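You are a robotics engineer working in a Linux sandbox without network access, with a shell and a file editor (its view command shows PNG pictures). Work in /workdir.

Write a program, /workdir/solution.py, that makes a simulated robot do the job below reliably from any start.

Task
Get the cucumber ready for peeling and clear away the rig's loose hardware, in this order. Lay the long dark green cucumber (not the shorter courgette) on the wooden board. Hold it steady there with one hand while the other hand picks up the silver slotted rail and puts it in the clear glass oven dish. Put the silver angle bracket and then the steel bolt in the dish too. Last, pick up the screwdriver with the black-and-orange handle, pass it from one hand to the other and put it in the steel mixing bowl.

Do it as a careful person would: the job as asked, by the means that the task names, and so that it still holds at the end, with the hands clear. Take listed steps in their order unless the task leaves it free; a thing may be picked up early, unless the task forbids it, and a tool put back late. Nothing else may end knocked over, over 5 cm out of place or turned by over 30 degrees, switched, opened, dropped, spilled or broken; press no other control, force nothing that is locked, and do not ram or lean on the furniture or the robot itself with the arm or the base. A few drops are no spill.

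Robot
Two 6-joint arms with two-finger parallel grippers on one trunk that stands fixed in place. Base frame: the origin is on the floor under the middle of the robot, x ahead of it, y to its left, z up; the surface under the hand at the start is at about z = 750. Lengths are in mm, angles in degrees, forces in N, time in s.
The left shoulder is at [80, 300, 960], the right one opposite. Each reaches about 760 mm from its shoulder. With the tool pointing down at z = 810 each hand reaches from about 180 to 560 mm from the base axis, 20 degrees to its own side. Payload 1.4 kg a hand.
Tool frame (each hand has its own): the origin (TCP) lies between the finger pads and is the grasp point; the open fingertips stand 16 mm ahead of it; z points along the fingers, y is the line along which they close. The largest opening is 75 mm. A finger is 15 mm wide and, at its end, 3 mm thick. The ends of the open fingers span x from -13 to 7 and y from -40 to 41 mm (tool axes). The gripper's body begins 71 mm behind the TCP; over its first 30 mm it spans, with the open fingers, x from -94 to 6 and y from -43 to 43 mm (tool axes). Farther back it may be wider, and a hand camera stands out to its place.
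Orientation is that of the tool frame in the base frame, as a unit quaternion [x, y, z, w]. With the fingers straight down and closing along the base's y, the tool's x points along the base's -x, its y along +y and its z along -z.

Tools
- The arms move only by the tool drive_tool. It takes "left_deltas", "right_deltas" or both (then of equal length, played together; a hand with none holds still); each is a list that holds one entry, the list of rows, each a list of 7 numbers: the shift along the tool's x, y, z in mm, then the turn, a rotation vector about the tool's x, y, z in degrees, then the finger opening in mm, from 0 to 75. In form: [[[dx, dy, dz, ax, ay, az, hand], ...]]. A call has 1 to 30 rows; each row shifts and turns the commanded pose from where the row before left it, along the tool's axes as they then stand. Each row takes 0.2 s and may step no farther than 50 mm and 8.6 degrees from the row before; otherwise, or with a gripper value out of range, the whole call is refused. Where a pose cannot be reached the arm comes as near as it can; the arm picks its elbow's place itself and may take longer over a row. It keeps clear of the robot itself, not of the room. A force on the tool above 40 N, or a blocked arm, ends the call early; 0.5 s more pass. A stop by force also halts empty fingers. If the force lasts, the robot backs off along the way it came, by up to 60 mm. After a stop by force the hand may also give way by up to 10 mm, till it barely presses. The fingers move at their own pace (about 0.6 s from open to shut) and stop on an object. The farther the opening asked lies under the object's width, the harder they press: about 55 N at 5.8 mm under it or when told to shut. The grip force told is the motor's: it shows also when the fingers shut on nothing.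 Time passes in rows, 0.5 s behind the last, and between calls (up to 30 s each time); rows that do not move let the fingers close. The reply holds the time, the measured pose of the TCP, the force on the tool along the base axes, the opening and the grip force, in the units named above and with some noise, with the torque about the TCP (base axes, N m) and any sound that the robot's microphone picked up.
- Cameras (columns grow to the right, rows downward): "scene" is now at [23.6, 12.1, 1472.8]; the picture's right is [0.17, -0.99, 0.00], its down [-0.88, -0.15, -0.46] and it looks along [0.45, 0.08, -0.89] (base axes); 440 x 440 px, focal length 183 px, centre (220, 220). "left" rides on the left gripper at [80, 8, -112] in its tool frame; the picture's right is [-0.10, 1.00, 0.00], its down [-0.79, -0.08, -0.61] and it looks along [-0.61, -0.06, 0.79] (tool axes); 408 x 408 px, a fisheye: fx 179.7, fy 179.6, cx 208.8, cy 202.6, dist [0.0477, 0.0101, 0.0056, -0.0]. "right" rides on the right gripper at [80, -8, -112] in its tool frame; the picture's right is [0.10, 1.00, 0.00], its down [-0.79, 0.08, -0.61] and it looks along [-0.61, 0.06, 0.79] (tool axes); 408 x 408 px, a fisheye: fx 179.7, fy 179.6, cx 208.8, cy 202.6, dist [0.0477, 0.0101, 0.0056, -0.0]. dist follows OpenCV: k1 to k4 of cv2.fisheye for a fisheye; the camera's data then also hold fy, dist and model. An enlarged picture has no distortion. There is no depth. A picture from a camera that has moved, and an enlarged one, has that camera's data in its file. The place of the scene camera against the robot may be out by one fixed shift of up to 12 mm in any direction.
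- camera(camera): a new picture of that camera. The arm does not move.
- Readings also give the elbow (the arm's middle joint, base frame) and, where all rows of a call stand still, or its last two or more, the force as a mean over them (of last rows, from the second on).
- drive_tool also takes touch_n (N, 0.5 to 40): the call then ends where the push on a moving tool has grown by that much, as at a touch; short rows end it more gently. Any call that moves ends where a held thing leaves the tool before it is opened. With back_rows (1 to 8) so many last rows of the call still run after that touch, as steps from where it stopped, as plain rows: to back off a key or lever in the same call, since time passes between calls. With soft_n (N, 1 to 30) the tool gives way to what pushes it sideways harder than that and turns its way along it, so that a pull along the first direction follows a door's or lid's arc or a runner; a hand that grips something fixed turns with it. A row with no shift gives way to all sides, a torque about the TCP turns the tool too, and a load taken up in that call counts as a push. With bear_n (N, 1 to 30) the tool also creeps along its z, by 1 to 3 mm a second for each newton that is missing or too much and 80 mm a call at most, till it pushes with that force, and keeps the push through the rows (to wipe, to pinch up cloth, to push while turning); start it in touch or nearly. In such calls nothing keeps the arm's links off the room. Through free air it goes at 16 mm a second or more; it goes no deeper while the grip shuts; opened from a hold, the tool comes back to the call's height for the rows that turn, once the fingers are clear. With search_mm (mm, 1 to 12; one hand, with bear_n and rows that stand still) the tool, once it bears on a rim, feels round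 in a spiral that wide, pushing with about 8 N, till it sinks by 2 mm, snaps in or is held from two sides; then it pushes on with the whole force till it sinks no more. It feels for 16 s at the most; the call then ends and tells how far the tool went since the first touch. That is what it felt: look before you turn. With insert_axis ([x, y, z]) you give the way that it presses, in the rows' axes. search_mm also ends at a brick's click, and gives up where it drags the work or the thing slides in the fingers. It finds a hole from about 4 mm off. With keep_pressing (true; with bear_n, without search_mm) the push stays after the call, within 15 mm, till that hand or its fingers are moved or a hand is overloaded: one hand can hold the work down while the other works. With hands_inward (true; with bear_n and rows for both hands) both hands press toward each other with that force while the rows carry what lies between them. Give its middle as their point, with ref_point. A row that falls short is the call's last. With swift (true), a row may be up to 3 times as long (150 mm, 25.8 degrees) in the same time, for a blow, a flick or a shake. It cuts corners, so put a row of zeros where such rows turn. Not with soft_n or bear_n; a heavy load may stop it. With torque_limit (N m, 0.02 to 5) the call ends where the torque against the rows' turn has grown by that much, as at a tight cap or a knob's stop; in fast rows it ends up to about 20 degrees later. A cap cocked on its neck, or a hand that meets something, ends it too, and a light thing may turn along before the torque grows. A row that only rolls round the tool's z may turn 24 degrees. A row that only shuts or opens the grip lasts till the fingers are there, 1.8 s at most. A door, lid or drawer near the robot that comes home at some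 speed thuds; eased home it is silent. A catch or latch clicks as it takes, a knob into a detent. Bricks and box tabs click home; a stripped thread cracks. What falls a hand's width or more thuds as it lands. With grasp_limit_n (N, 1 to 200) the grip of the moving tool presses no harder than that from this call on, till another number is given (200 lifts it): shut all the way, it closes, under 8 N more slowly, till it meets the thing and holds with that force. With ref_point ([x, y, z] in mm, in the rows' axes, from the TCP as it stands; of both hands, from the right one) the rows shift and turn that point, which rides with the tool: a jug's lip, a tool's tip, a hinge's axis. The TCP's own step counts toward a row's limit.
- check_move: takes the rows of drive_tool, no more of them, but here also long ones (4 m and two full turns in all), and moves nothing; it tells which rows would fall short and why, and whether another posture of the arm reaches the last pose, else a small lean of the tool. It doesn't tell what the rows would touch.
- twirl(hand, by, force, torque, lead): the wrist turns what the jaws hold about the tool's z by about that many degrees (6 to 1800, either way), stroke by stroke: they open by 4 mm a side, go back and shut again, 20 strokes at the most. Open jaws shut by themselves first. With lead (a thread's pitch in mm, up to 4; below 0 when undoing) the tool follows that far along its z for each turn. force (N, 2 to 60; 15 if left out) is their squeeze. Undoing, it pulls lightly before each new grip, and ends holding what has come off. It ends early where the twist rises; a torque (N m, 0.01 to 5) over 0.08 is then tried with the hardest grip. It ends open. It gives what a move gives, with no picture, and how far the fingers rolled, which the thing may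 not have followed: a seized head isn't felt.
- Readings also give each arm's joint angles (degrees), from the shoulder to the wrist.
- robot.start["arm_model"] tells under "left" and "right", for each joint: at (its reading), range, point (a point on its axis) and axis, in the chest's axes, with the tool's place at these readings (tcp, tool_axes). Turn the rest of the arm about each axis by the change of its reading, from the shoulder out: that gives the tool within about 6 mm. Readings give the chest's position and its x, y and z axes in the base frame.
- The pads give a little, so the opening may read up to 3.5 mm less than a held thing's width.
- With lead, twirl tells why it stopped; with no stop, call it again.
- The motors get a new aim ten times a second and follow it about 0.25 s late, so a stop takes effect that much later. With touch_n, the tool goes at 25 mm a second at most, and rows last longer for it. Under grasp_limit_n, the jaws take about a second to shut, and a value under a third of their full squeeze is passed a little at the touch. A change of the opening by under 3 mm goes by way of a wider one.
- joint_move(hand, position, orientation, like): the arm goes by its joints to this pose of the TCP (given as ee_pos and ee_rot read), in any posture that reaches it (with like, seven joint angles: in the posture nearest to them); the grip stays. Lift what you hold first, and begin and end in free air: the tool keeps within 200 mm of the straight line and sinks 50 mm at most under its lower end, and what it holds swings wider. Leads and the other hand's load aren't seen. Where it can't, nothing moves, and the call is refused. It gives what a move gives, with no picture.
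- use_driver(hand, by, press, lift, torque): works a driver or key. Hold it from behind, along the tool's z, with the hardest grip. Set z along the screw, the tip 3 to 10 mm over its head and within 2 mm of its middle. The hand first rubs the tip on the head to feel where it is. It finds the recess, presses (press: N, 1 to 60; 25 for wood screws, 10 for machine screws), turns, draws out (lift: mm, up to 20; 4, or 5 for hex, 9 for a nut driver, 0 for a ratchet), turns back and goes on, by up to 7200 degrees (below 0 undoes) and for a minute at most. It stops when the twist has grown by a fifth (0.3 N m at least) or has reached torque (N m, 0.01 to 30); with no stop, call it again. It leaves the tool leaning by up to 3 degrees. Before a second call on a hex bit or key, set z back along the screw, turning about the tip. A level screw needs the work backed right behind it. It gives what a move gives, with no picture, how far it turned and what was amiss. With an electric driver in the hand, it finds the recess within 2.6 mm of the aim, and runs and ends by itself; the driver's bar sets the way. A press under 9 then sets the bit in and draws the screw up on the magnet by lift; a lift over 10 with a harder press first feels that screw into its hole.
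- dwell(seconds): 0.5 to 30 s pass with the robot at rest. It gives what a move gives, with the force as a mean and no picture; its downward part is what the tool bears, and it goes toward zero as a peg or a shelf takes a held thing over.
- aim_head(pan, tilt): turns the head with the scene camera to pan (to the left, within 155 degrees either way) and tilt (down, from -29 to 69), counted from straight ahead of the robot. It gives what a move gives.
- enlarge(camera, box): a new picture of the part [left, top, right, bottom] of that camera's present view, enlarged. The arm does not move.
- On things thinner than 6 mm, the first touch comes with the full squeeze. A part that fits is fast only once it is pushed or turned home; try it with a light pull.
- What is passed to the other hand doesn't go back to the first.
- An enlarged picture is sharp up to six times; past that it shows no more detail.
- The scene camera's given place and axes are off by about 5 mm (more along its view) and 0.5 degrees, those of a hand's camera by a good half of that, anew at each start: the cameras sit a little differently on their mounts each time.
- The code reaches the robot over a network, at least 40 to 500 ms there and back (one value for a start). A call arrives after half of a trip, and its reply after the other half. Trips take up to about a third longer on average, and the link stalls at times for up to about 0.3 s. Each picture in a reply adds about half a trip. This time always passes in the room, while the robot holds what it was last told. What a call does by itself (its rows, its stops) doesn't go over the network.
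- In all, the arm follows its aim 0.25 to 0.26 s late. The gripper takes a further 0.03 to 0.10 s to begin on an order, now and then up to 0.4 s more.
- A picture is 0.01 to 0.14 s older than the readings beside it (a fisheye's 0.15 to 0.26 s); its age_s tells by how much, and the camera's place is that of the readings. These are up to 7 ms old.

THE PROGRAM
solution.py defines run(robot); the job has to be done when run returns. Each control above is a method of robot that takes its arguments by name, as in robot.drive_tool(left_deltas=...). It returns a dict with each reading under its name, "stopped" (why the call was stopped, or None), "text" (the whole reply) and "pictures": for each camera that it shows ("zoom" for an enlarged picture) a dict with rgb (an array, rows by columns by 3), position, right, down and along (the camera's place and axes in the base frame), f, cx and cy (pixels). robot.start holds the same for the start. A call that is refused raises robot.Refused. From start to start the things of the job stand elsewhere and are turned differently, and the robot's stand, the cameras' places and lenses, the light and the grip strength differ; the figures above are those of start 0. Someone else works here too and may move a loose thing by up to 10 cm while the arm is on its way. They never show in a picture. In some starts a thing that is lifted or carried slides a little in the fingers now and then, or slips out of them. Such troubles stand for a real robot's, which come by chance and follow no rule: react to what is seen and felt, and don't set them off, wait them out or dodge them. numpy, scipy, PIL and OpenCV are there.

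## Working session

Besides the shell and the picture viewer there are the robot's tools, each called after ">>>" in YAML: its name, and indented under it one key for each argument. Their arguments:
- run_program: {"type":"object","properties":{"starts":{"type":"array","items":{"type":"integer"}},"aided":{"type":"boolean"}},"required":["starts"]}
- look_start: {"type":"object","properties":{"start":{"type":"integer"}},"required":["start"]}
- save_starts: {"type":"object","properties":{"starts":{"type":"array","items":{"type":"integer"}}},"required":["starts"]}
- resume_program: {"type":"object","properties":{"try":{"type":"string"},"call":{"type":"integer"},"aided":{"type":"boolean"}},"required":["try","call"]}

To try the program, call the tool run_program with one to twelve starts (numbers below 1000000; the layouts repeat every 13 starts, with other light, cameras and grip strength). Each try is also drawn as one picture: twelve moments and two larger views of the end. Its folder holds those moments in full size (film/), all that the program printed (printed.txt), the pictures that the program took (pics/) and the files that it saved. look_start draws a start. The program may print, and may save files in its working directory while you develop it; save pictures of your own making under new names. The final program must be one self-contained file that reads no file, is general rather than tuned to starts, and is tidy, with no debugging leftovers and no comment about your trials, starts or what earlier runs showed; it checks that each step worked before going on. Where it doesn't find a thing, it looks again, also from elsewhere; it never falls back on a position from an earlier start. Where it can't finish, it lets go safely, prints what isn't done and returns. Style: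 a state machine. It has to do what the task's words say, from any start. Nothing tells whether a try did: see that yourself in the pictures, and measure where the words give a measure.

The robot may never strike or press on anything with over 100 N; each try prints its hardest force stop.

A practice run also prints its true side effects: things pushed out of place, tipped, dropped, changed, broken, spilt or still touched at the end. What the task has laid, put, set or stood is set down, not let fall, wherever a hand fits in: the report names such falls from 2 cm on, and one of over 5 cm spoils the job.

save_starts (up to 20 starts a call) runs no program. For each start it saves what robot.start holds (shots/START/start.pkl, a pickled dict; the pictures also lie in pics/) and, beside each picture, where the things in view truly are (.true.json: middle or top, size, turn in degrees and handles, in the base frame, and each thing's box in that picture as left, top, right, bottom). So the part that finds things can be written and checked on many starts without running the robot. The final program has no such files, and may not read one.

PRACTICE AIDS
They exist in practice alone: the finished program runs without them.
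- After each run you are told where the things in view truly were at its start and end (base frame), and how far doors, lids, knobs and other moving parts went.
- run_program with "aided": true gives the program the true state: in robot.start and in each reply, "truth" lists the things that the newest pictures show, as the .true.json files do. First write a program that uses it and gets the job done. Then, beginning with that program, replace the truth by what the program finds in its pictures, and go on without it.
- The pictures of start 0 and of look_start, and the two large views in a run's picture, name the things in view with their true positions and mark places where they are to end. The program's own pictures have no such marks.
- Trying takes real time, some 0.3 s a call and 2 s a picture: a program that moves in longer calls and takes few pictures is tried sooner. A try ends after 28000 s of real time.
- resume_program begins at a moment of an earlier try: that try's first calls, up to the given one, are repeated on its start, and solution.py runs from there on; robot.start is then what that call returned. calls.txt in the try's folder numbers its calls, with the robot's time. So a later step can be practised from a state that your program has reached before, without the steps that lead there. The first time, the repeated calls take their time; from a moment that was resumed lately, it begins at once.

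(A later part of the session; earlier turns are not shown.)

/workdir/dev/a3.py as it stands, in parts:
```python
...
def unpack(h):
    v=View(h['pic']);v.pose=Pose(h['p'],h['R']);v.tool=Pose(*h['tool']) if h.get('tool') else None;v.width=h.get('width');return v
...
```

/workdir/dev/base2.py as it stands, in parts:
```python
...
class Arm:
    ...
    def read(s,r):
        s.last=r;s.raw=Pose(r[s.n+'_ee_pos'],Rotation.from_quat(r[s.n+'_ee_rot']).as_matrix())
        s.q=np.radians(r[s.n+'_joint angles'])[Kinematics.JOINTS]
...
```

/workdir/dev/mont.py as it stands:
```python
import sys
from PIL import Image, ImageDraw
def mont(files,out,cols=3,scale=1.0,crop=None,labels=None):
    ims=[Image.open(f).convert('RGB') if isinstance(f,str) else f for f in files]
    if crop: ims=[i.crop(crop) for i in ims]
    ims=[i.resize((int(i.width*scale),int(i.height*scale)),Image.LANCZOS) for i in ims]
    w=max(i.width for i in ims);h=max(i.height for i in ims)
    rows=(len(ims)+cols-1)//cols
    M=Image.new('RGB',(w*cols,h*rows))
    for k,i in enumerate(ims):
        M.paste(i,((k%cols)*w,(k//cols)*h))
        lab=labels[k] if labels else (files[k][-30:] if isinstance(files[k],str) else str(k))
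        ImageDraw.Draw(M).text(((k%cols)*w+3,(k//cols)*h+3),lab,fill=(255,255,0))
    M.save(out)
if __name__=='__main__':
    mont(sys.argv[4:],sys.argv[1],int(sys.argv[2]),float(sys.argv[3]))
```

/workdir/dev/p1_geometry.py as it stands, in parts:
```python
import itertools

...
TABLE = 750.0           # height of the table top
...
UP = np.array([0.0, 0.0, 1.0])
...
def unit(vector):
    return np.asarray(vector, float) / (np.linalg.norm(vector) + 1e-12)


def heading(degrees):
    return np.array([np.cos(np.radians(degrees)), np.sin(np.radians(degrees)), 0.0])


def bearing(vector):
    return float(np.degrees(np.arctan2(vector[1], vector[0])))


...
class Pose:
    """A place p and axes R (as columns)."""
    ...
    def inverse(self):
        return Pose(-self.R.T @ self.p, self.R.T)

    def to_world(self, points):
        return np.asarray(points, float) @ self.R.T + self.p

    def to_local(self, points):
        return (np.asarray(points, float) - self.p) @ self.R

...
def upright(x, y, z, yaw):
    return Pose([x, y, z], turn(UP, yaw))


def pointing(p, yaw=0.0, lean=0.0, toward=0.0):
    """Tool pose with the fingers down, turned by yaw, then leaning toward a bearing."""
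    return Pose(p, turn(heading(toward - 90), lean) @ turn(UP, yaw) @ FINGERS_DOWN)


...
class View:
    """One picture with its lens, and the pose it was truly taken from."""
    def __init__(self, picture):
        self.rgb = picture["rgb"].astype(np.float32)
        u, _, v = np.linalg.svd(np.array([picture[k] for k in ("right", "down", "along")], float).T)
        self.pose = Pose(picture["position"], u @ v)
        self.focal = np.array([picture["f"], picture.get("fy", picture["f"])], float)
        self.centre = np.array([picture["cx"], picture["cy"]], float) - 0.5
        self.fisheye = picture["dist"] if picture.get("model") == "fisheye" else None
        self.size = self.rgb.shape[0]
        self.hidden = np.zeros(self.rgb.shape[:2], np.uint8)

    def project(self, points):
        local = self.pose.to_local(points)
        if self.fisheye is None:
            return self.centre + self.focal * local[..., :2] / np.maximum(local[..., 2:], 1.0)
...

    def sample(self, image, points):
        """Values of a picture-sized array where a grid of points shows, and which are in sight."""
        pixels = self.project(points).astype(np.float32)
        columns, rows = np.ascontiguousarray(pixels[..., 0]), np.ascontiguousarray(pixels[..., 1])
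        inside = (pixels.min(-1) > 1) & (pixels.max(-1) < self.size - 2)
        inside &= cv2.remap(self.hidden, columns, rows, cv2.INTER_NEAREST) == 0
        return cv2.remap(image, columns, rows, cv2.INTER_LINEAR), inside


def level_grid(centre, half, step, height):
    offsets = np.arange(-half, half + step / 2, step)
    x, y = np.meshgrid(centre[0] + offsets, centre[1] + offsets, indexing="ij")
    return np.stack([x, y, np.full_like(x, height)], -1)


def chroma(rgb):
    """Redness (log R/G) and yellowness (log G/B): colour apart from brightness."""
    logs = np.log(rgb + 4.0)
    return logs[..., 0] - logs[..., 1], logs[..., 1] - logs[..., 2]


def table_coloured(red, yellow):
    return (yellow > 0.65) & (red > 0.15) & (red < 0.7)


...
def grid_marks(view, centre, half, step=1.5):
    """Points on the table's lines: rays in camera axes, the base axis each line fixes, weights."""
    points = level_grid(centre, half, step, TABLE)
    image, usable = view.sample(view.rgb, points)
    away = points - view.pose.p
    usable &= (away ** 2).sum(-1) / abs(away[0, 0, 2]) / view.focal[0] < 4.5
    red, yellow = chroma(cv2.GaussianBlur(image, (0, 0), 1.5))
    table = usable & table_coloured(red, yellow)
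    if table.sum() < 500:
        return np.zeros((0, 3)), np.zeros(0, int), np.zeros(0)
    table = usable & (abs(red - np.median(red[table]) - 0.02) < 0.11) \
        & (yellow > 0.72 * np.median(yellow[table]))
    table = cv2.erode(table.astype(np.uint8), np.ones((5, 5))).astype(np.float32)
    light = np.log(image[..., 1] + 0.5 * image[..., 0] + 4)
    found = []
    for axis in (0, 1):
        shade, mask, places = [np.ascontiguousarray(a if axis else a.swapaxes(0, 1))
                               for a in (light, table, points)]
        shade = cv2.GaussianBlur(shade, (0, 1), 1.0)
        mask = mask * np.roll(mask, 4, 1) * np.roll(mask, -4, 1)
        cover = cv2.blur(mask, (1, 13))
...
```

View /workdir/view/a.png

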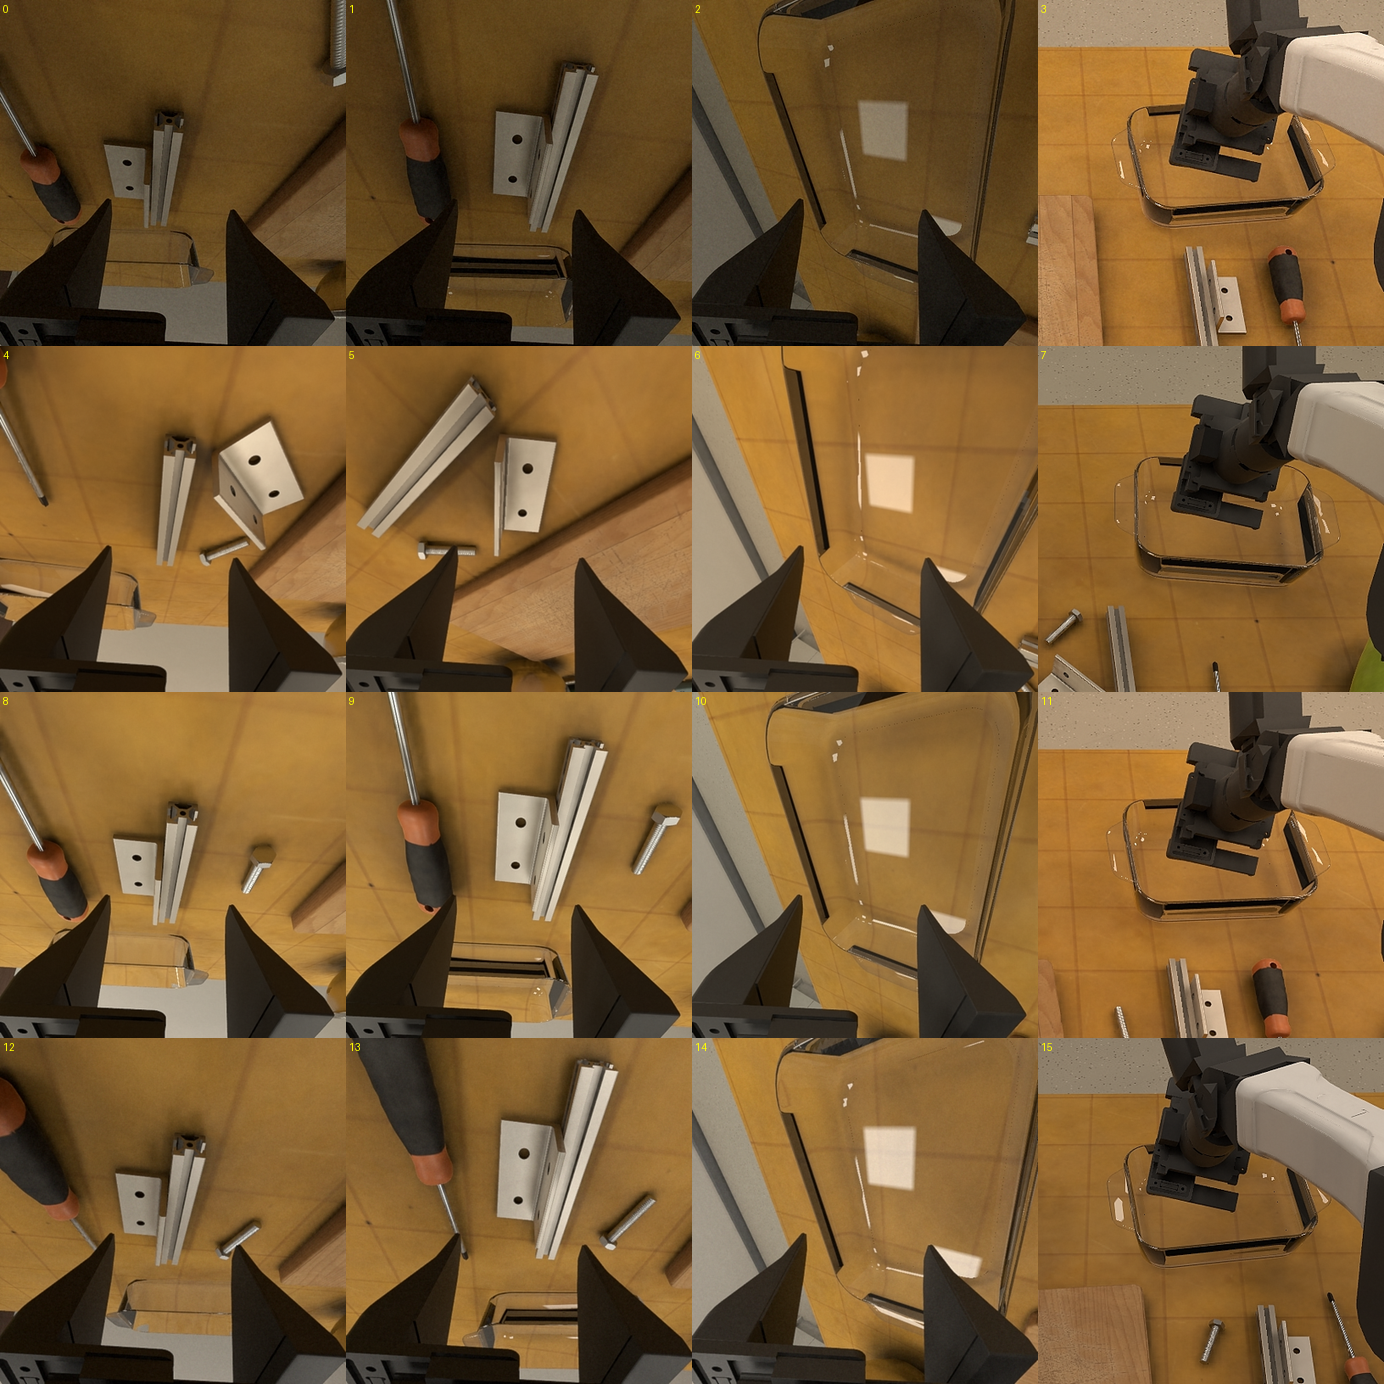

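```bash
cd /workdir; cat > dev/a4.py <<'E'
import sys,pickle; sys.path.insert(0,'dev')
from p1_geometry import *
from a3 import unpack
from PIL import Image,ImageDraw
np.set_printoptions(precision=2,suppress=True,linewidth=200)
def load(s):
    D=pickle.load(open(f'runs/005_start{s}/data.pkl','rb'));T=D['truth']
    b=np.array(T['steel mixing bowl']['centre'][:2])-[710,200]
    true_phase=np.array([-50.,0])+b
    D['off']=np.r_[(D['phase']-true_phase+50)%100-50,0]
    return D
def tp(D,n): return upright(*(np.array(D['truth'][n]['centre'])+D['off']),D['truth'][n]['yaw'])
if __name__=='__main__':
  rows=[]
  for s in (0,1,2,3,6,7,8,10):
    D=load(s);print('start',s,D['off'])
    sets=[[unpack(t) for t in D['tiles']],[unpack(h['zoom']) for h in D['hand'] if h['tag'] in('angle bracket','cucumber','bolt')]]
    for vs in sets:
        r,y=chroma(vs[0].rgb);m=table_coloured(r,y);ref=np.median(vs[0].rgb[m],0);r0,y0=chroma(ref);out=f'{ref.astype(int)} {r0:.2f} {y0:.2f}|'
        for n,pts in [('wooden board',[[x,y,11] for x in(-100,0,100) for y in(-90,0,90)]),('slotted rail',[[7,y,10] for y in (-50,0,50)]),('bolt',[[x,0,2] for x in(-5,0,5)]),('cross screwdriver',[[x,0,10] for x in(-8,-12,-16)]),('cross screwdriver',[[x,0,12] for x in(-50,-60)]),('cucumber',[[x,0,15] for x in(-50,0,50)])]:
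            c=[]
            for v in vs:
                im,ok=v.sample(cv2.GaussianBlur(v.rgb,(0,0),1),tp(D,n).to_world(np.array(pts,float))[None]);c+=list(im[ok])
            if c:c=np.median(c,0);r,y=chroma(c);out+=f' {n[:4]} {r:.2f} {y:.2f} {c[1]/ref[1]:.2f}|'
        print('  ',out)
    if s in(0,2,10):
        row=[]
        for n,z,half in [('cross screwdriver',765,115),('bolt',757,40),('oven dish',810,160),('steel mixing bowl',850,160),('cucumber',774,160)]:
            P=tp(D,n).to_world(level_grid([0,0],half,half/150,0));P[...,2]=z;M=np.zeros(P.shape,np.uint8)
            for v in sets[0]:
                im,ok=v.sample(v.rgb,P);M[ok]=im[ok]
            M[150,::5]=M[::5,150]=(0,255,255)
            row.append(M)
        rows.append(np.hstack(row))
  Image.fromarray(np.vstack(rows)).save('view/a.png')
E
python3 dev/a4.py
```

```text
start 0 [12.33 -0.67  0.  ]
   [169 114  47] 0.38 0.84| wood 0.31 0.47 1.20| slot 0.14 0.18 1.45| bolt 0.09 0.12 1.54| cros 0.56 0.51 1.01| cros 0.15 0.19 0.50| cucu 0.01 0.29 0.73|
   [89 62 24] 0.34 0.86| wood 0.29 0.49 1.15| slot 0.08 0.17 1.63| bolt 0.05 0.11 1.47| cros 0.52 0.48 0.89| cros 0.11 0.19 0.37| cucu -0.06 0.39 0.81|
start 1 [-1.73 -3.25  0.  ]
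   [139  94  40] 0.38 0.80| wood 0.30 0.44 1.22| slot 0.12 0.16 1.44| bolt 0.08 0.09 1.59| cros 0.58 0.51 0.96| cros 0.13 0.16 0.49| cucu -0.09 0.53 0.51|
   [138  95  39] 0.36 0.83| wood 0.20 0.33 0.34| slot 0.11 0.16 0.88| bolt 0.08 0.11 0.96| cucu -0.02 0.32 0.69|
start 2 [-1.19  1.14  0.  ]
   [139  95  39] 0.37 0.83| wood 0.30 0.45 1.20| slot 0.11 0.18 1.45| bolt 0.08 0.11 1.75| cros 0.57 0.55 1.00| cros 0.13 0.18 0.49| cucu -0.13 0.55 0.53|
   [145  99  43] 0.37 0.78| wood 0.30 0.47 1.13| slot 0.11 0.18 1.61| bolt 0.16 0.19 1.29| cucu 0.04 0.28 0.49|
start 3 [-2.76 -2.24  0.  ]
   [149 105  47] 0.34 0.76| wood 0.26 0.43 1.18| slot 0.09 0.12 1.56| bolt 0.05 0.06 1.73| cros 0.51 0.44 1.00| cros 0.10 0.13 0.50| cucu -0.03 0.22 0.65|
   [139 106  51] 0.26 0.69| wood 0.24 0.34 1.18| slot 0.02 0.07 1.48| bolt -0.02 0.02 1.40| cros 0.41 0.38 0.83| cros 0.02 0.06 0.40| cucu -0.14 0.39 0.48|
start 6 [1.  0.1 0. ]
   [172 126  56] 0.30 0.77| wood 0.24 0.41 1.17| slot 0.06 0.11 1.45| bolt 0.03 0.07 1.50| cros 0.49 0.43 1.03| cros 0.07 0.13 0.51| cucu 0.08 0.09 0.28|
   [167 119  55] 0.33 0.73| wood 0.23 0.43 0.31| slot 0.08 0.12 1.84| bolt 0.04 0.07 1.53| cros 0.50 0.37 0.93| cros 0.11 0.12 0.45| cucu -0.10 0.23 0.48|
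start 7 [6.96 2.6  0.  ]
   [164 109  45] 0.40 0.84| wood 0.31 0.50 1.18| slot 0.15 0.19 1.55| bolt 0.10 0.13 1.64| cros 0.56 0.49 1.06| cros 0.16 0.21 0.53| cucu 0.00 0.39 0.54|
   [163 119  55] 0.31 0.73| wood 0.27 0.37 0.80| slot 0.07 0.14 1.33| bolt 0.02 0.07 1.44| cros 0.45 0.37 1.00| cros 0.07 0.13 0.47| cucu -0.04 0.20 0.45|
start 8 [ 2.75 -5.84  0.  ]
   [156 106  45] 0.37 0.81| wood 0.31 0.45 1.17| slot 0.12 0.15 1.56| bolt 0.09 0.10 1.54| cros 0.57 0.52 1.00| cros 0.14 0.16 0.50| cucu -0.04 0.34 0.53|
   [157 106  46] 0.38 0.79| wood 0.31 0.43 1.15| slot 0.14 0.18 1.36| bolt 0.14 0.17 0.89| cros 0.61 0.54 0.87| cucu -0.05 0.42 0.49|
start 10 [-3.68  4.08  0.  ]
   [136  93  39] 0.37 0.81| wood 0.29 0.44 1.21| slot 0.11 0.15 1.50| bolt 0.06 0.07 1.72| cros 0.57 0.51 1.01| cros 0.12 0.15 0.51| cucu 0.03 0.21 0.65|
   [141 101  47] 0.32 0.72| wood 0.32 0.43 1.13| slot 0.06 0.10 1.68| bolt 0.03 0.06 1.42| cros 0.54 0.46 0.87| cros 0.08 0.12 0.45| cucu 0.05 0.21 0.73|
```

View /workdir/view/a.png

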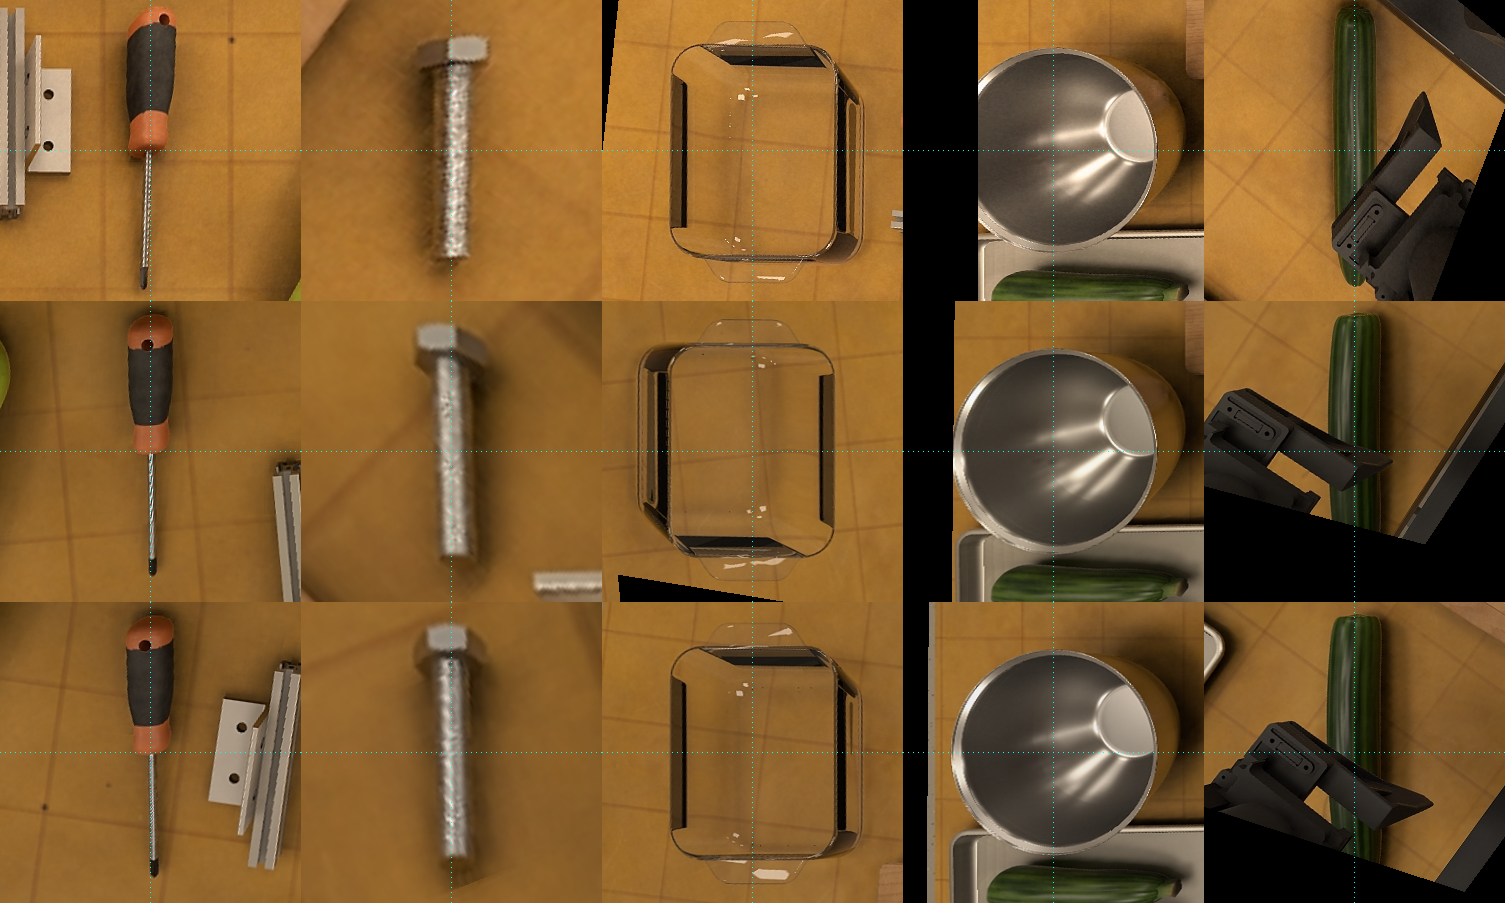

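```bash
cd /workdir
python3 - <<'E'
s=open('dev/p1_geometry.py').read()
s=s.replace('''def table_coloured(red, yellow):
    return (yellow > 0.65) & (red > 0.15) & (red < 0.7)
''','''def table_colour(rgb):
    """The table's colour among these pixels (the yellowest thing there is), or None."""
    red, yellow = chroma(rgb)
    warm = (red > 0.15) & (red < 0.6) & (yellow > 0.55)
    if warm.sum() < 500:
        return None
    return np.median(rgb[warm & (yellow > np.percentile(yellow[warm], 85) - 0.15)], 0)
''')
s=s.replace('''    red, yellow = chroma(cv2.GaussianBlur(image, (0, 0), 1.5))
    table = usable & table_coloured(red, yellow)
    if table.sum() < 500:
        return np.zeros((0, 3)), np.zeros(0, int), np.zeros(0)
    table = usable & (abs(red - np.median(red[table]) - 0.02) < 0.11) \\
        & (yellow > 0.72 * np.median(yellow[table]))
''','''    smooth = cv2.GaussianBlur(image, (0, 0), 1.5)
    colour = table_colour(smooth[usable])
    if colour is None:
        return np.zeros((0, 3)), np.zeros(0, int), np.zeros(0)
    red, yellow = np.subtract(chroma(smooth), np.reshape(chroma(colour), (2, 1, 1)))
    table = usable & (abs(red - 0.02) < 0.11) & (yellow > -0.22)
''')
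s=s.replace('''    def sample(self, image, points):
        """Values of a picture-sized array where a grid of points shows, and which are in sight."""''','''    def hide(self, clouds):
        """Mark what lies behind these convex clouds of points as out of sight."""
        for cloud in clouds:
            cloud = cloud[self.pose.to_local(cloud)[:, 2] > 10]
            if len(cloud) > 2:
                outline = cv2.convexHull(self.project(cloud).clip(-3000, 3000).astype(np.int32))
                cv2.fillConvexPoly(self.hidden, outline, 1)
                cv2.polylines(self.hidden, [outline], True, 1, 5)

    def sample(self, points):
        """The colours where a grid of points shows, and which of them are in sight."""''')
s=s.replace("return cv2.remap(image, columns, rows, cv2.INTER_LINEAR), inside","return cv2.remap(self.rgb, columns, rows, cv2.INTER_LINEAR), inside").replace("view.sample(view.rgb, points)","view.sample(points)")
s=s.replace('''        self.hidden = np.zeros(self.rgb.shape[:2], np.uint8)
''','''        self.hidden = np.zeros(self.rgb.shape[:2], np.uint8)
        if self.fisheye is not None:
            rows, columns = np.indices(self.hidden.shape)
            self.hidden[np.hypot(columns - self.centre[0], rows - self.centre[1]) > 0.5 * self.size] = 1
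''')
s=s.replace('''def level_grid(centre, half, step, height):
    offsets = np.arange(-half, half + step / 2, step)
    x, y = np.meshgrid(centre[0] + offsets, centre[1] + offsets, indexing="ij")
    return np.stack([x, y, np.full_like(x, height)], -1)''','''def table_points(centre, half, step):
    """A grid of points on the table, to half (one number, or x and y) around the centre."""
    x, y = np.meshgrid(*[c + np.arange(-h, h + step / 2, step)
                         for c, h in zip(centre[:2], np.broadcast_to(half, 2))], indexing="ij")
    return np.stack([x, y, np.full_like(x, TABLE)], -1)''').replace("level_grid(centre, half, step, TABLE)","table_points(centre, half, step)")
open('dev/p1_geometry.py','w').write(s)
E
cat > dev/p2_shapes.py <<'E'


# ---------------------------------------------------------------- shapes

CORNERS = np.array(list(itertools.product((-1.0, 1.0), repeat=3)))
BALL = np.array([np.cos(up) * heading(around) + np.sin(up) * UP
                 for up in np.radians([-60, -30, 0, 30, 60]) for around in range(0, 360, 30)] + [UP, -UP])


class Block:
    """A box with edges rounded by a radius; with no width and height it is a capsule."""

    def __init__(self, centre, half, radius=0.0, colour=None, R=None):
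        self.pose, self.half, self.radius, self.colour = Pose(centre, R), np.array(half, float), radius, colour
        corners = np.unique(self.pose.to_world(CORNERS * self.half), axis=0)
        self.cloud = (corners[:, None] + radius * BALL).reshape(-1, 3) if radius else corners
        # Upright faces mirror the table, so only the top of a box surely shows its own colour.
        self.face = self.cloud if radius or R is not None else corners[corners[:, 2] > self.pose.p[2]]

    def distance(self, points):
        out = abs(self.pose.to_local(points)) - self.half
        return np.linalg.norm(np.maximum(out, 0), axis=-1) + np.minimum(out.max(-1), 0) - self.radius

    def probes(self, spacing=12):
        """Balls (x, y, z, radius) that stand for this block in tests of clearance."""
        steps = [np.linspace(-h, h, int(np.ceil(2 * h / spacing)) + 1) for h in self.half]
        points = self.pose.to_world(list(itertools.product(*steps)))
        return np.c_[points, np.full(len(points), self.radius)]


class Shell:
    """The wall of a round bowl, from its profile of radii and heights."""

    def __init__(self, profile, colour):
        self.profile, self.colour = np.array(profile, float), colour
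        rings = [[r * heading(a) + z * UP for a in range(0, 360, 10)] for r, z in self.profile]
        self.cloud, self.face = np.concatenate(rings), np.array(rings[-1])

    def distance(self, points):
        flat = np.stack([np.hypot(points[..., 0], points[..., 1]), points[..., 2]], -1)[..., None, :]
        start, along = self.profile[:-1], np.diff(self.profile, axis=0)
        part = np.clip(((flat - start) * along).sum(-1) / (along ** 2).sum(-1), 0, 1)
        return np.linalg.norm(flat - start - part[..., None] * along, axis=-1).min(-1) - 1


def capsule(start, end, radius):
    along = unit(end - start)
    side = unit(np.cross(along, [0.31, 0.57, 0.76]))
    return Block((start + end) / 2, [np.linalg.norm(end - start) / 2, 0, 0], radius,
                 R=np.c_[along, side, np.cross(along, side)])


class Shape:
    """A thing as it rests: x along its length, z up from what it lies on.

    period is the turn after which it looks the same."""

    def __init__(self, name, blocks, period):
        self.name, self.blocks, self.period = name, blocks, period
        self.cloud = np.concatenate([block.cloud for block in blocks])
        self.reach = np.linalg.norm(self.cloud, axis=1).max()


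class Thing:
    """A shape at a pose."""

    def __init__(self, shape, pose):
        self.shape, self.pose = shape, pose

    def distance(self, points):
        local = self.pose.to_local(points)
        return np.min([block.distance(local) for block in self.shape.blocks], axis=0)

    def clouds(self):
        return [self.pose.to_world(block.cloud) for block in self.shape.blocks]


CUCUMBER = Shape("cucumber", [Block((0, 0, 24), (123, 0, 0), 23.5, "green")], 180)
BOARD = Shape("board", [Block((0, 0, 11), (170, 120, 11), 0, "wood")], 180)
RAIL = Shape("rail", [Block((0, 0, 10), (75, 10, 10), 0, "metal")], 180)
BRACKET = Shape("bracket", [Block((0, 0, 2), (40, 20, 2), 0, "metal"),
                            Block((0, -18, 20), (40, 2, 20), 0, "metal")], 360)
BOLT = Shape("bolt", [Block((3, 0, 7), (21, 0, 0), 5, "metal"),
                      Block((-25.5, 0, 8.5), (3.5, 8, 8.5), 0, "metal")], 360)
SCREWDRIVER = Shape("screwdriver", [Block((45, 0, 14), (42, 0, 0), 3.2, "metal"),
                                    Block((-89, 0, 15.5), (0, 0, 0), 13, "orange"),
                                    Block((-13, 0, 15), (2, 0, 0), 12, "orange"),
                                    Block((-54, 0, 15.5), (16, 0, 0), 16, "dark"),
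                                    Block((94, 0, 14), (5, 0, 0), 3, "dark")], 360)
BOWL = Shape("bowl", [Shell([(0, 6), (44, 6), (62, 16), (78, 33), (92, 56), (102, 80), (109, 100)], "grey")], 0)
DISH = Shape("dish", [Block((0, 0, 3), (105, 80, 3))]
             + [Block((0, s * 84, 30), (115, 5, 30)) for s in (-1, 1)]
             + [Block((s * 110, 0, 30), (5, 89, 30)) for s in (-1, 1)]
             + [Block((s * 127, 0, 56), (13, 48, 4)) for s in (-1, 1)]
             + [Block((s * 100, t * 74, 30), (0, 0, 24), 6) for s in (-1, 1) for t in (-1, 1)], 180)
BOARD_TOP, BOARD_HALF = 22.0, np.array([170.0, 120.0])
DISH_FLOOR, DISH_INSIDE = 6.0, np.array([105.0, 79.0])
BOWL_RADIUS, BOWL_HEIGHT = 109.0, 100.0


def rounded_rectangle(half_x, half_y, radius, height):
    return np.array([np.array([sx * (half_x - radius), sy * (half_y - radius), height])
                     + radius * heading(90 * k + a)
                     for k, (sx, sy) in enumerate([(1, 1), (-1, 1), (-1, -1), (1, -1)])
                     for a in range(0, 91, 15)])


DISH_RIM = rounded_rectangle(114, 88, 30, 60)
DISH_HALO = np.r_[rounded_rectangle(122, 96, 38, 60), rounded_rectangle(116, 90, 38, 0)]

# Cuts through a finger, from its tip back: tool z, least x, greatest x, thickness.
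FINGER = np.array([(16, -6, 3, 2.5), (8, -12, 4, 4), (0, -19, 5, 6), (-12, -29, 5, 10), (-28, -46, 6, 21),
                   (-42, -63, 6, 28), (-50, -90, 6, 29), (-68, -95, 6, 27)], float)
PALM = Block((-45, 0, -72), (50, 44, 14))
WRIST = [Block((-45, 0, -125), (0, 0, 20), 32), Block((-45, 0, -185), (0, 0, 0), 66),
         Block((82, 0, -116), (0, 8, 0), 15), Block((30, 0, -122), (50, 4, 0), 8)]


def finger_cut(cut, side, opening, across=2):
    z, least, greatest, thick = cut
    return [(x, side * (opening / 2 + y), z) for x in np.linspace(least, greatest, across) for y in (0, thick)]


def jaw_clouds(opening):
    """The fingers and the palm as convex pieces, in the tool frame."""
    return [PALM.cloud] + [np.array(finger_cut(a, side, opening) + finger_cut(b, side, opening))
                           for a, b in zip(FINGER, FINGER[1:]) for side in (-1, 1)]


@functools.lru_cache(maxsize=None)
def hand_probes(opening):
    """Balls (x, y, z, radius) that cover the hand, in the tool frame."""
    depths = np.r_[16:-30:-4, -34:-70:-8]
    cuts = np.array([depths] + [np.interp(-depths, -FINGER[:, 0], FINGER[:, k]) for k in (1, 2, 3)]).T
    points = [point for cut in cuts for side in (-1, 1)
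              for point in finger_cut(cut, side, opening, 2 + int((cut[2] - cut[1]) / 20))]
    return np.concatenate([np.c_[points, np.zeros(len(points))], PALM.probes(28)]
                          + [block.probes(20) for block in WRIST])


def hand_shape(opening):
    """The hand as something to keep clear of, in the tool frame."""
    fingers = [Block(((least + 5) / 2, side * (opening + thick) / 2, (front + z) / 2),
                     ((5 - least) / 2, thick / 2, (front - z) / 2))
               for front, (z, least, _, thick) in zip((16, 0, -12, -28, -42), FINGER[[2, 3, 4, 5, 7]])
               for side in (-1, 1)]
    return Shape("hand", fingers + [PALM] + WRIST, 360)
E
cat > dev/p3_vision.py <<'E'


# ---------------------------------------------------------------- finding things

def soft(*margins):
    """From -1 (one of the margins is missed) to 1 (all are met)."""
    return np.clip(np.min(margins, axis=0), -1, 1).astype(np.float32)


class Map:
    """Pictures from one place, laid out on the table's plane, with evidence for each colour."""

    def __init__(self, views, centre, half, step=1.0):
        points = table_points(centre, half, step)
        self.origin, self.step, self.eye = points[0, 0, :2], step, views[0].pose.p
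        image = np.zeros(points.shape, np.float32)
        self.seen = np.zeros(points.shape[:2], bool)
        for view in views:
            colours, inside = view.sample(points)
            image[inside] = colours[inside]
            self.seen |= inside
        self.seen = cv2.erode(self.seen.astype(np.uint8), np.ones((5, 5))) > 0
        self.image = image = cv2.GaussianBlur(image, (0, 0), 0.8)
        table = table_colour(np.concatenate([view.rgb[::2, ::2].reshape(-1, 3) for view in views]))
        if table is None:
            table, self.seen = np.ones(3, np.float32), np.zeros_like(self.seen)
        red, yellow = np.subtract(chroma(image), np.reshape(chroma(table), (2, 1, 1)))
        light = image[..., 1] / table[1]
        greenness = 0.45 * yellow - red
        grey = np.minimum((-0.49 - yellow) / 0.07, (0.07 - greenness) / 0.04)
        bare = soft((yellow + 0.2) / 0.06, (0.12 - abs(red)) / 0.04)
        wood = soft((0.14 - abs(yellow + 0.35)) / 0.05, (0.11 - abs(red + 0.05)) / 0.04, (light - 0.5) / 0.1)
        green = soft((greenness - 0.04) / 0.05, (-0.2 - red) / 0.05)
        dark = soft(grey, (0.72 - light) / 0.1)
        backdrop = cv2.morphologyEx(light, cv2.MORPH_CLOSE, np.ones((11, 11)))
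        self.evidence = {
            "metal": soft(grey, (light - 0.68) / 0.1), "dark": dark, "grey": soft(grey),
            "orange": soft((red - 0.09) / 0.05, (-0.12 - yellow) / 0.06),
            "wood": np.maximum(wood, 0) - np.maximum(bare, 0),
            "green": np.maximum(soft(green, (1.0 - light) / 0.1), np.minimum(dark, 0)),
            "plant": green,
            "teal": soft((-0.38 - red) / 0.05, (-0.7 - yellow) / 0.05),
            "line": np.clip((1 - light / (backdrop + 0.02) - 0.1) / 0.2, 0, 1).astype(np.float32)}

    def pixels(self, points):
        """Column and row at which points above the table show."""
        stretch = (self.eye[2] - TABLE) / np.maximum(self.eye[2] - points[..., 2:], 20)
        return ((self.eye[:2] + (points[..., :2] - self.eye[:2]) * stretch - self.origin) / self.step)[..., ::-1]

    def place(self, pixel, height):
        flat = self.origin + self.step * np.asarray(pixel)[::-1]
        return self.eye[:2] + (flat - self.eye[:2]) * (self.eye[2] - height) / (self.eye[2] - TABLE)

    def cover(self, things, margin=2):
        """Which pixels are in sight and not taken up by these things."""
        taken = np.zeros(self.seen.shape, np.uint8)
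        for thing in things:
            for cloud in thing.clouds():
                cv2.fillConvexPoly(taken, cv2.convexHull(np.round(self.pixels(cloud)).astype(np.int32)), 1)
        return self.seen & (cv2.dilate(taken, np.ones((2 * margin + 1,) * 2)) == 0)

    def blobs(self, colour, free, least, most):
        """The outlines of the patches of a colour with an area (mm2) in this range, largest first."""
        mask = ((self.evidence[colour] > 0) & free).astype(np.uint8)
        mask = cv2.morphologyEx(mask, cv2.MORPH_CLOSE, np.ones((3, 3)))
        outlines = cv2.findContours(mask, cv2.RETR_EXTERNAL, cv2.CHAIN_APPROX_SIMPLE)[0]
        return sorted((o for o in outlines if least < cv2.contourArea(o) * self.step ** 2 < most),
                      key=cv2.contourArea, reverse=True)


class Matcher:
    """Scores poses of one shape against one map."""

    def __init__(self, chart, shape, others=()):
        self.chart, self.shape = chart, shape
        self.free = chart.cover(others)
        if shape is DISH:
            self.colours = ["line"]
            self.layers = [chart.evidence["line"] * self.free, -chart.evidence["line"] * self.free]
        else:
            self.colours = sorted({block.colour for block in shape.blocks})
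            sure = [chart.evidence[colour] * self.free for colour in self.colours]
            self.layers = sure + [0.7 * np.maximum(sure[0], 0)]

    def stencil(self, pose, shrink=1):
        """A picture of the shape that holds the number of a layer (from 1) in each pixel, and its corner."""
        def outline(cloud):
            return cv2.convexHull((self.chart.pixels(pose.to_world(cloud)) * 16 / shrink).astype(np.int32))

        if self.shape is DISH:
            strokes = [(outline(DISH_HALO), 2), (outline(DISH_RIM), 1)]
        else:
            strokes = []
            for block in self.shape.blocks:
                if block.face is not block.cloud:
                    strokes.append((outline(block.cloud), len(self.layers)))
                strokes.append((outline(block.face), 1 + self.colours.index(block.colour)))
        corners = np.concatenate([stroke[0][:, 0] for stroke in strokes]) // 16
        low = corners.min(0) - 3
        picture = np.zeros((corners.max(0) - low + 4)[::-1], np.uint8)
        for polygon, layer in strokes:
            if self.shape is DISH:
                cv2.polylines(picture, [polygon - 16 * low], True, layer, 2, shift=4)
            else:
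                cv2.fillConvexPoly(picture, polygon - 16 * low, layer, shift=4)
        return picture, low

    def score(self, pose):
        picture, low = self.stencil(pose)
        return self.chart.step ** 2 * sum(float(window(layer, low, picture.shape)[picture == k + 1].sum())
                                          for k, layer in enumerate(self.layers))

    def tally(self, pose):
        """Areas of the shape's sure faces: all, those in sight, and those that show their colour."""
        picture, low = self.stencil(pose)
        faces = [picture == k + 1 for k in range(len(self.colours))]
        free = window(self.free, low, picture.shape)
        return self.chart.step ** 2 * np.array([
            (face.sum(), free[face].sum(), (window(layer, low, picture.shape)[face] > 0).sum())
            for face, layer in zip(faces, self.layers)], float)

    def sweep(self, centre, radius, turns, shrink):
        """The best pose on a coarse grid around a centre, for each turn: (score, pose)."""
        small = [cv2.blur(layer, (shrink, shrink))[::shrink, ::shrink] for layer in self.layers]
        spacing = shrink * self.chart.step
        pad = int(radius / spacing)
        top = centre[2] + self.shape.cloud[:, 2].max()
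        spacing *= (self.chart.eye[2] - top) / (self.chart.eye[2] - TABLE)
        found = []
        for yaw in turns:
            picture, low = self.stencil(upright(*centre, yaw), shrink)
            total = sum(cv2.matchTemplate(window(layer, low - pad, np.add(picture.shape, 2 * pad)),
                                          (picture == k + 1).astype(np.float32), cv2.TM_CCORR)
                        for k, layer in enumerate(small))
            x, y = centre[:2] + spacing * (np.array(np.unravel_index(total.argmax(), total.shape)) - pad)
            found.append((float(total.max()), upright(x, y, centre[2], yaw)))
        return found


def window(array, corner, shape):
    """A part of an array, with zeros where it reaches over the edge."""
    part = np.zeros(shape, array.dtype)
    top, left = max(corner[1], 0), max(corner[0], 0)
    inner = array[top:max(corner[1] + shape[0], 0), left:max(corner[0] + shape[1], 0)]
    part[top - corner[1]:, left - corner[0]:][:inner.shape[0], :inner.shape[1]] = inner
    return part


def climb(score, start, steps, rounds=4):
    """Pattern search for the values with the highest score; the steps halve from round to round."""
    best, values = score(start), np.array(start, float)
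    for scale in 0.5 ** np.arange(rounds):
        for _ in range(12):
            before = best
            for step in scale * np.r_[steps, -steps]:
                trial = score(values + step)
                if trial > best:
                    best, values = trial, values + step
            if best == before:
                break
    return best, values


def polish(matchers, pose):
    """The best upright pose near this one, and its score."""
    def at(values):
        return pose @ upright(values[0], values[1], 0, values[2])

    spin = min(4.0, 250 / matchers[0].shape.reach)
    steps = np.diag([3.0, 3.0, spin])[:3 if matchers[0].shape.period else 2]
    best, values = climb(lambda v: sum(m.score(at(v)) for m in matchers), np.zeros(3), steps)
    return best, at(values)


# How each shape is searched for: the colour and area (mm2) of the patches that may hold it, how far
# from a patch's middle to look, the steps in degrees and pixels, and how much must show its colour.
Search = collections.namedtuple("Search", "colour least most radius turn shrink match")
SEARCH = {
    "cucumber": Search("green", 2500, 40000, 90, 6, 4, 0.72),
    "board": Search("wood", 15000, 150000, 90, 6, 6, 0.7),
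    "bowl": Search("grey", 8000, 1e6, 260, 1, 5, 0.8),
    "dish": Search(None, 0, 0, 260, 3, 2, 0.5),
    "screwdriver": Search("orange", 90, 2500, 110, 8, 2, 0.45),
    "rail": Search("metal", 700, 16000, 70, 6, 2, 0.72),
    "bracket": Search("metal", 500, 16000, 50, 10, 2, 0.68),
    "bolt": Search("metal", 110, 1800, 30, 10, 1, 0.45),
}


def locate(shape, charts, others, ground, centre, radius, in_sight=0.6):
    """The shape as a Thing, if it shows in the maps within the radius of the centre, else None.

    others are known things that may stand in the way; ground gives the height at a place."""
    search = SEARCH[shape.name]
    matchers = [Matcher(chart, shape, others) for chart in charts]
    turns = np.arange(0, shape.period or 1, search.turn)
    top = shape.cloud[:, 2].max()
    leads = []
    for matcher in matchers:
        chart = matcher.chart
        if search.radius > 200:
            seeds, span = [np.array(centre[:2], float)], radius
        else:
            span = search.radius
            seeds = [chart.place(cv2.minAreaRect(blob)[0], TABLE + top)
                     for blob in chart.blobs(search.colour, matcher.free, search.least, search.most)]
            seeds = [s for s in seeds if np.linalg.norm(s - centre[:2]) < radius + span][:6]
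        for seed in seeds:
            floor = TABLE if search.radius > 200 or shape is BOARD else ground(seed)
            found = matcher.sweep(np.r_[seed, floor], span, turns, search.shrink)
            found.sort(key=lambda lead: -lead[0])
            unlike = [lead for lead in found if lead[1].R[:, 0] @ found[0][1].R[:, 0] < 0]
            leads += [found[0][1]] + [lead[1] for lead in unlike[:shape.period == 360]]
    leads.sort(key=lambda lead: -sum(m.score(lead) for m in matchers))
    for _, pose in sorted((polish(matchers, lead) for lead in leads[:4]), key=lambda lead: -lead[0]):
        tallies = np.array([m.tally(pose) for m in matchers])
        visible = (tallies[..., 1].sum(1) / tallies[..., 0].sum(1)).max()
        _, shown, coloured = tallies.sum(0).T
        match = np.mean((coloured / np.maximum(shown, 1))[shown >= min(60, shown.max())])
        if visible > in_sight and match > search.match and np.linalg.norm(pose.p[:2] - centre[:2]) < radius:
            thing = Thing(shape, pose)
            thing.match, thing.visible = match, visible
            return thing
    return None
E
sed -i 's/^import itertools/import collections\nimport functools\nimport itertools/' dev/p1_geometry.py
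cat > dev/lib.py <<'E'
import pickle,time,glob,os
_d=os.path.dirname(os.path.abspath(__file__))
for _f in sorted(glob.glob(_d+'/p[0-9]_*.py')): exec(compile(open(_f).read(),_f,'exec'))
from PIL import Image,ImageDraw
np.set_printoptions(precision=1,suppress=True,linewidth=200)
def unpack(h):
    v=View(h['pic']);v.pose=Pose(h['p'],h['R']);v.tool=Pose(*h['tool']) if h.get('tool') else None;v.width=h.get('width')
    if v.tool is not None: v.hide([v.tool.to_world(c) for c in jaw_clouds(v.width)])
    return v
NAMES={'cucumber':('cucumber',0),'board':('wooden board',0),'rail':('slotted rail',90),'bracket':('angle bracket',90),'bolt':('bolt',0),'screwdriver':('cross screwdriver',0),'bowl':('steel mixing bowl',0),'dish':('oven dish',0)}
def load(s):
    D=pickle.load(open(f'runs/005_start{s}/data.pkl','rb'));T=D['truth']
    b=np.array(T['steel mixing bowl']['centre'][:2])-[710,200]
    D['off']=np.r_[(D['phase']-np.array([-50.,0])-b+50)%100-50,0]
    return D
def tp(D,n):
    t=D['truth'][NAMES[n][0]];c=np.array(t['centre'])+D['off'];return upright(c[0],c[1],750,t['yaw']+NAMES[n][1])
def err(D,t):
    if t is None: return '   NONE   '
    e=tp(D,t.shape.name).inverse()@t.pose;p=t.shape.period or 1e-9
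    return f"{e.p[0]:.0f},{e.p[1]:.0f},{(bearing(e.R[:,0])+p/2)%p-p/2:.0f} m{t.match:.2f} v{t.visible:.1f}"
def draw(ch,things):
    im=np.clip(ch.image*(150/np.median(ch.image[ch.seen][:,0])),0,255).astype(np.uint8);im[~ch.seen]//=2
    for t in things:
        if t is not None:
            for c in t.clouds(): cv2.polylines(im,[cv2.convexHull(np.round(ch.pixels(c)).astype(np.int32))],True,(0,255,255),1)
    return Image.fromarray(im[::-1,::-1])
E
cat > dev/a5.py <<'E'
import sys; sys.path.insert(0,'dev')
from lib import *
from mont import mont
g=lambda p:750.
ims=[]
for s in (0,1,2,3,6,7,8,10):
    D=load(s);t0=time.time()
    vs=[unpack(t) for t in D['tiles']]
    tool=pointing([190,330,950]);
    for v in vs: v.hide(Thing(hand_shape(75),tool).clouds())
    ch=Map(vs,(540,0),(400,620));found=[];out=f'{s} '
    for sh,c,r in [(BOARD,(400,0),400),(BOWL,(680,200),260),(DISH,(650,-250),260),(CUCUMBER,(400,200),500),(SCREWDRIVER,(400,-200),500),(RAIL,(400,-200),500),(BRACKET,(400,-200),500),(BOLT,(400,-200),500)]:
        t=locate(sh,[ch],[f for f in found if f and f.shape.name not in('board','dish')],g,np.array(c),r,.4);found.append(t);out+=f'{sh.name[:4]} {err(D,t)}|'
    print(out,round(time.time()-t0,1));out='    hand ';F={f.shape.name:f for f in found if f}
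    if s==0: draw(ch,found).save('view/b.png')
    for h in D['hand']:
        n={v[0]:k for k,v in NAMES.items()}.get(h['tag'])
        if not n: continue
        sh=globals()[n.upper()];c=tp(D,n).p
        hc=Map([unpack(h['fish']),unpack(h['zoom'])],c,200)
        t=locate(sh,[hc],[f for k,f in F.items() if k not in('board','dish',n)],g,c,120,.4);out+=f'{n[:4]} {err(D,t)}|'
        if s in(0,2,7): ims.append(draw(hc,[t]))
    print(out)
mont(ims,'view/a.png',5,.75)
E
python3 dev/a5.py
```

```text
0 boar 2,-1,0 m0.98 v1.0|bowl 2,1,0 m1.00 v0.9|dish 2,4,-1 m0.76 v1.0|cucu 381,-273,-39 m0.81 v0.8|scre -8,-1,-2 m0.74 v1.0|rail 2,0,0 m0.98 v1.0|brac -0,0,0 m0.96 v1.0|bolt -2,1,174 m0.55 v1.0| 2.2
    hand rail -0,1,0 m0.97 v0.9|brac 0,-0,0 m0.97 v0.8|bolt 0,-1,4 m0.67 v1.0|scre -11,-1,-1 m0.76 v1.0|cucu -30,1,-0 m0.87 v0.9|
1 boar 3,-0,0 m0.99 v1.0|bowl 1,-0,0 m1.00 v1.0|dish 0,4,0 m0.76 v1.0|cucu -1,-2,-2 m0.87 v0.8|scre -5,-1,-3 m0.71 v1.0|rail 1,-1,-0 m0.99 v1.0|brac -0,1,0 m0.93 v1.0|bolt 1,1,-2 m0.63 v1.0| 2.8
    hand rail 5,-1,-0 m0.92 v1.0|brac 1,-1,-0 m0.92 v1.0|bolt 2,1,-4 m0.70 v1.0|scre -11,-1,-1 m0.73 v1.0|cucu 1,-1,-0 m0.84 v0.9|
2 boar 3,-0,0 m0.98 v1.0|bowl 1,-0,0 m1.00 v1.0|dish 0,-5,1 m0.59 v1.0|cucu -243,-464,57 m0.77 v0.9|scre 2,-0,1 m0.68 v1.0|rail 2,-0,0 m0.98 v1.0|brac -0,-0,0 m0.95 v1.0|bolt -4,0,-171 m0.64 v1.0| 2.2
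    hand rail 3,1,0 m0.90 v1.0|brac 0,-0,0 m0.96 v1.0|bolt -7,-1,-180 m0.61 v1.0|scre -0,1,-1 m0.69 v1.0|cucu 3,3,1 m0.85 v0.9|
3 boar -2,-0,0 m0.98 v1.0|bowl 1,0,0 m1.00 v1.0|dish -0,5,1 m0.60 v1.0|cucu 334,286,34 m0.75 v0.9|scre -7,0,-2 m0.74 v1.0|rail 1,-0,0 m0.99 v1.0|brac -0,-0,0 m0.96 v1.0|bolt 1,1,1 m0.64 v1.0| 2.5
    hand rail 1,0,0 m0.94 v1.0|brac -0,-0,0 m0.92 v1.0|bolt 1,-1,4 m0.64 v1.0|scre -11,-1,-1 m0.71 v1.0|cucu -26,1,-0 m0.88 v0.9|
6 boar 1,2,0 m0.95 v1.0|bowl 1,-0,0 m1.00 v1.0|dish -6,6,1 m0.55 v1.0|cucu    NONE   |scre -8,-0,-2 m0.74 v1.0|rail 1,-0,0 m0.98 v1.0|brac 0,-0,0 m0.97 v1.0|bolt 1,0,0 m0.57 v1.0| 2.0
    hand rail 0,-0,0 m0.96 v0.9|brac -0,-1,0 m0.97 v0.8|bolt 2,-0,8 m0.55 v1.0|scre -11,0,0 m0.71 v1.0|cucu -29,2,0 m0.87 v0.9|
7 boar 3,-1,-0 m0.90 v1.0|bowl 1,1,0 m1.00 v1.0|dish -1,-4,-0 m0.64 v1.0|cucu 0,-4,-2 m0.89 v0.7|scre -7,-0,-3 m0.71 v1.0|rail 2,0,0 m0.95 v1.0|brac 0,0,0 m0.97 v1.0|bolt 1,0,0 m0.61 v1.0| 2.2
    hand rail -0,0,0 m0.96 v0.9|brac -0,-0,0 m0.97 v0.8|bolt 2,0,0 m0.64 v1.0|scre -12,-0,0 m0.71 v1.0|cucu 9,1,1 m0.86 v0.9|
8 boar 3,-1,-0 m0.96 v1.0|bowl 1,-0,0 m1.00 v1.0|dish -4,-16,1 m0.68 v1.0|cucu -2,1,-1 m0.84 v1.0|scre -183,-36,-101 m0.50 v0.7|rail 1,-0,0 m0.96 v1.0|brac -0,-0,0 m0.95 v1.0|bolt -3,1,172 m0.55 v1.0| 2.2
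    hand rail 0,1,0 m0.95 v1.0|brac -0,-0,0 m0.95 v1.0|bolt 1,1,0 m0.60 v1.0|scre 1,1,1 m0.67 v1.0|cucu -35,1,1 m0.87 v0.8|
10 boar -3,0,-0 m0.98 v1.0|bowl 1,1,0 m1.00 v1.0|dish -1,6,2 m0.60 v1.0|cucu -2,-3,-2 m0.88 v0.4|scre 2,0,2 m0.65 v1.0|rail 2,0,0 m0.98 v1.0|brac 1,-0,0 m0.96 v1.0|bolt -5,0,-177 m0.60 v1.0| 2.0
    hand rail 2,0,-0 m0.95 v0.9|brac -1,0,0 m0.96 v0.8|bolt -6,-1,-178 m0.60 v1.0|scre -0,1,-1 m0.68 v1.0|cucu 6,0,0 m0.87 v0.9|
```

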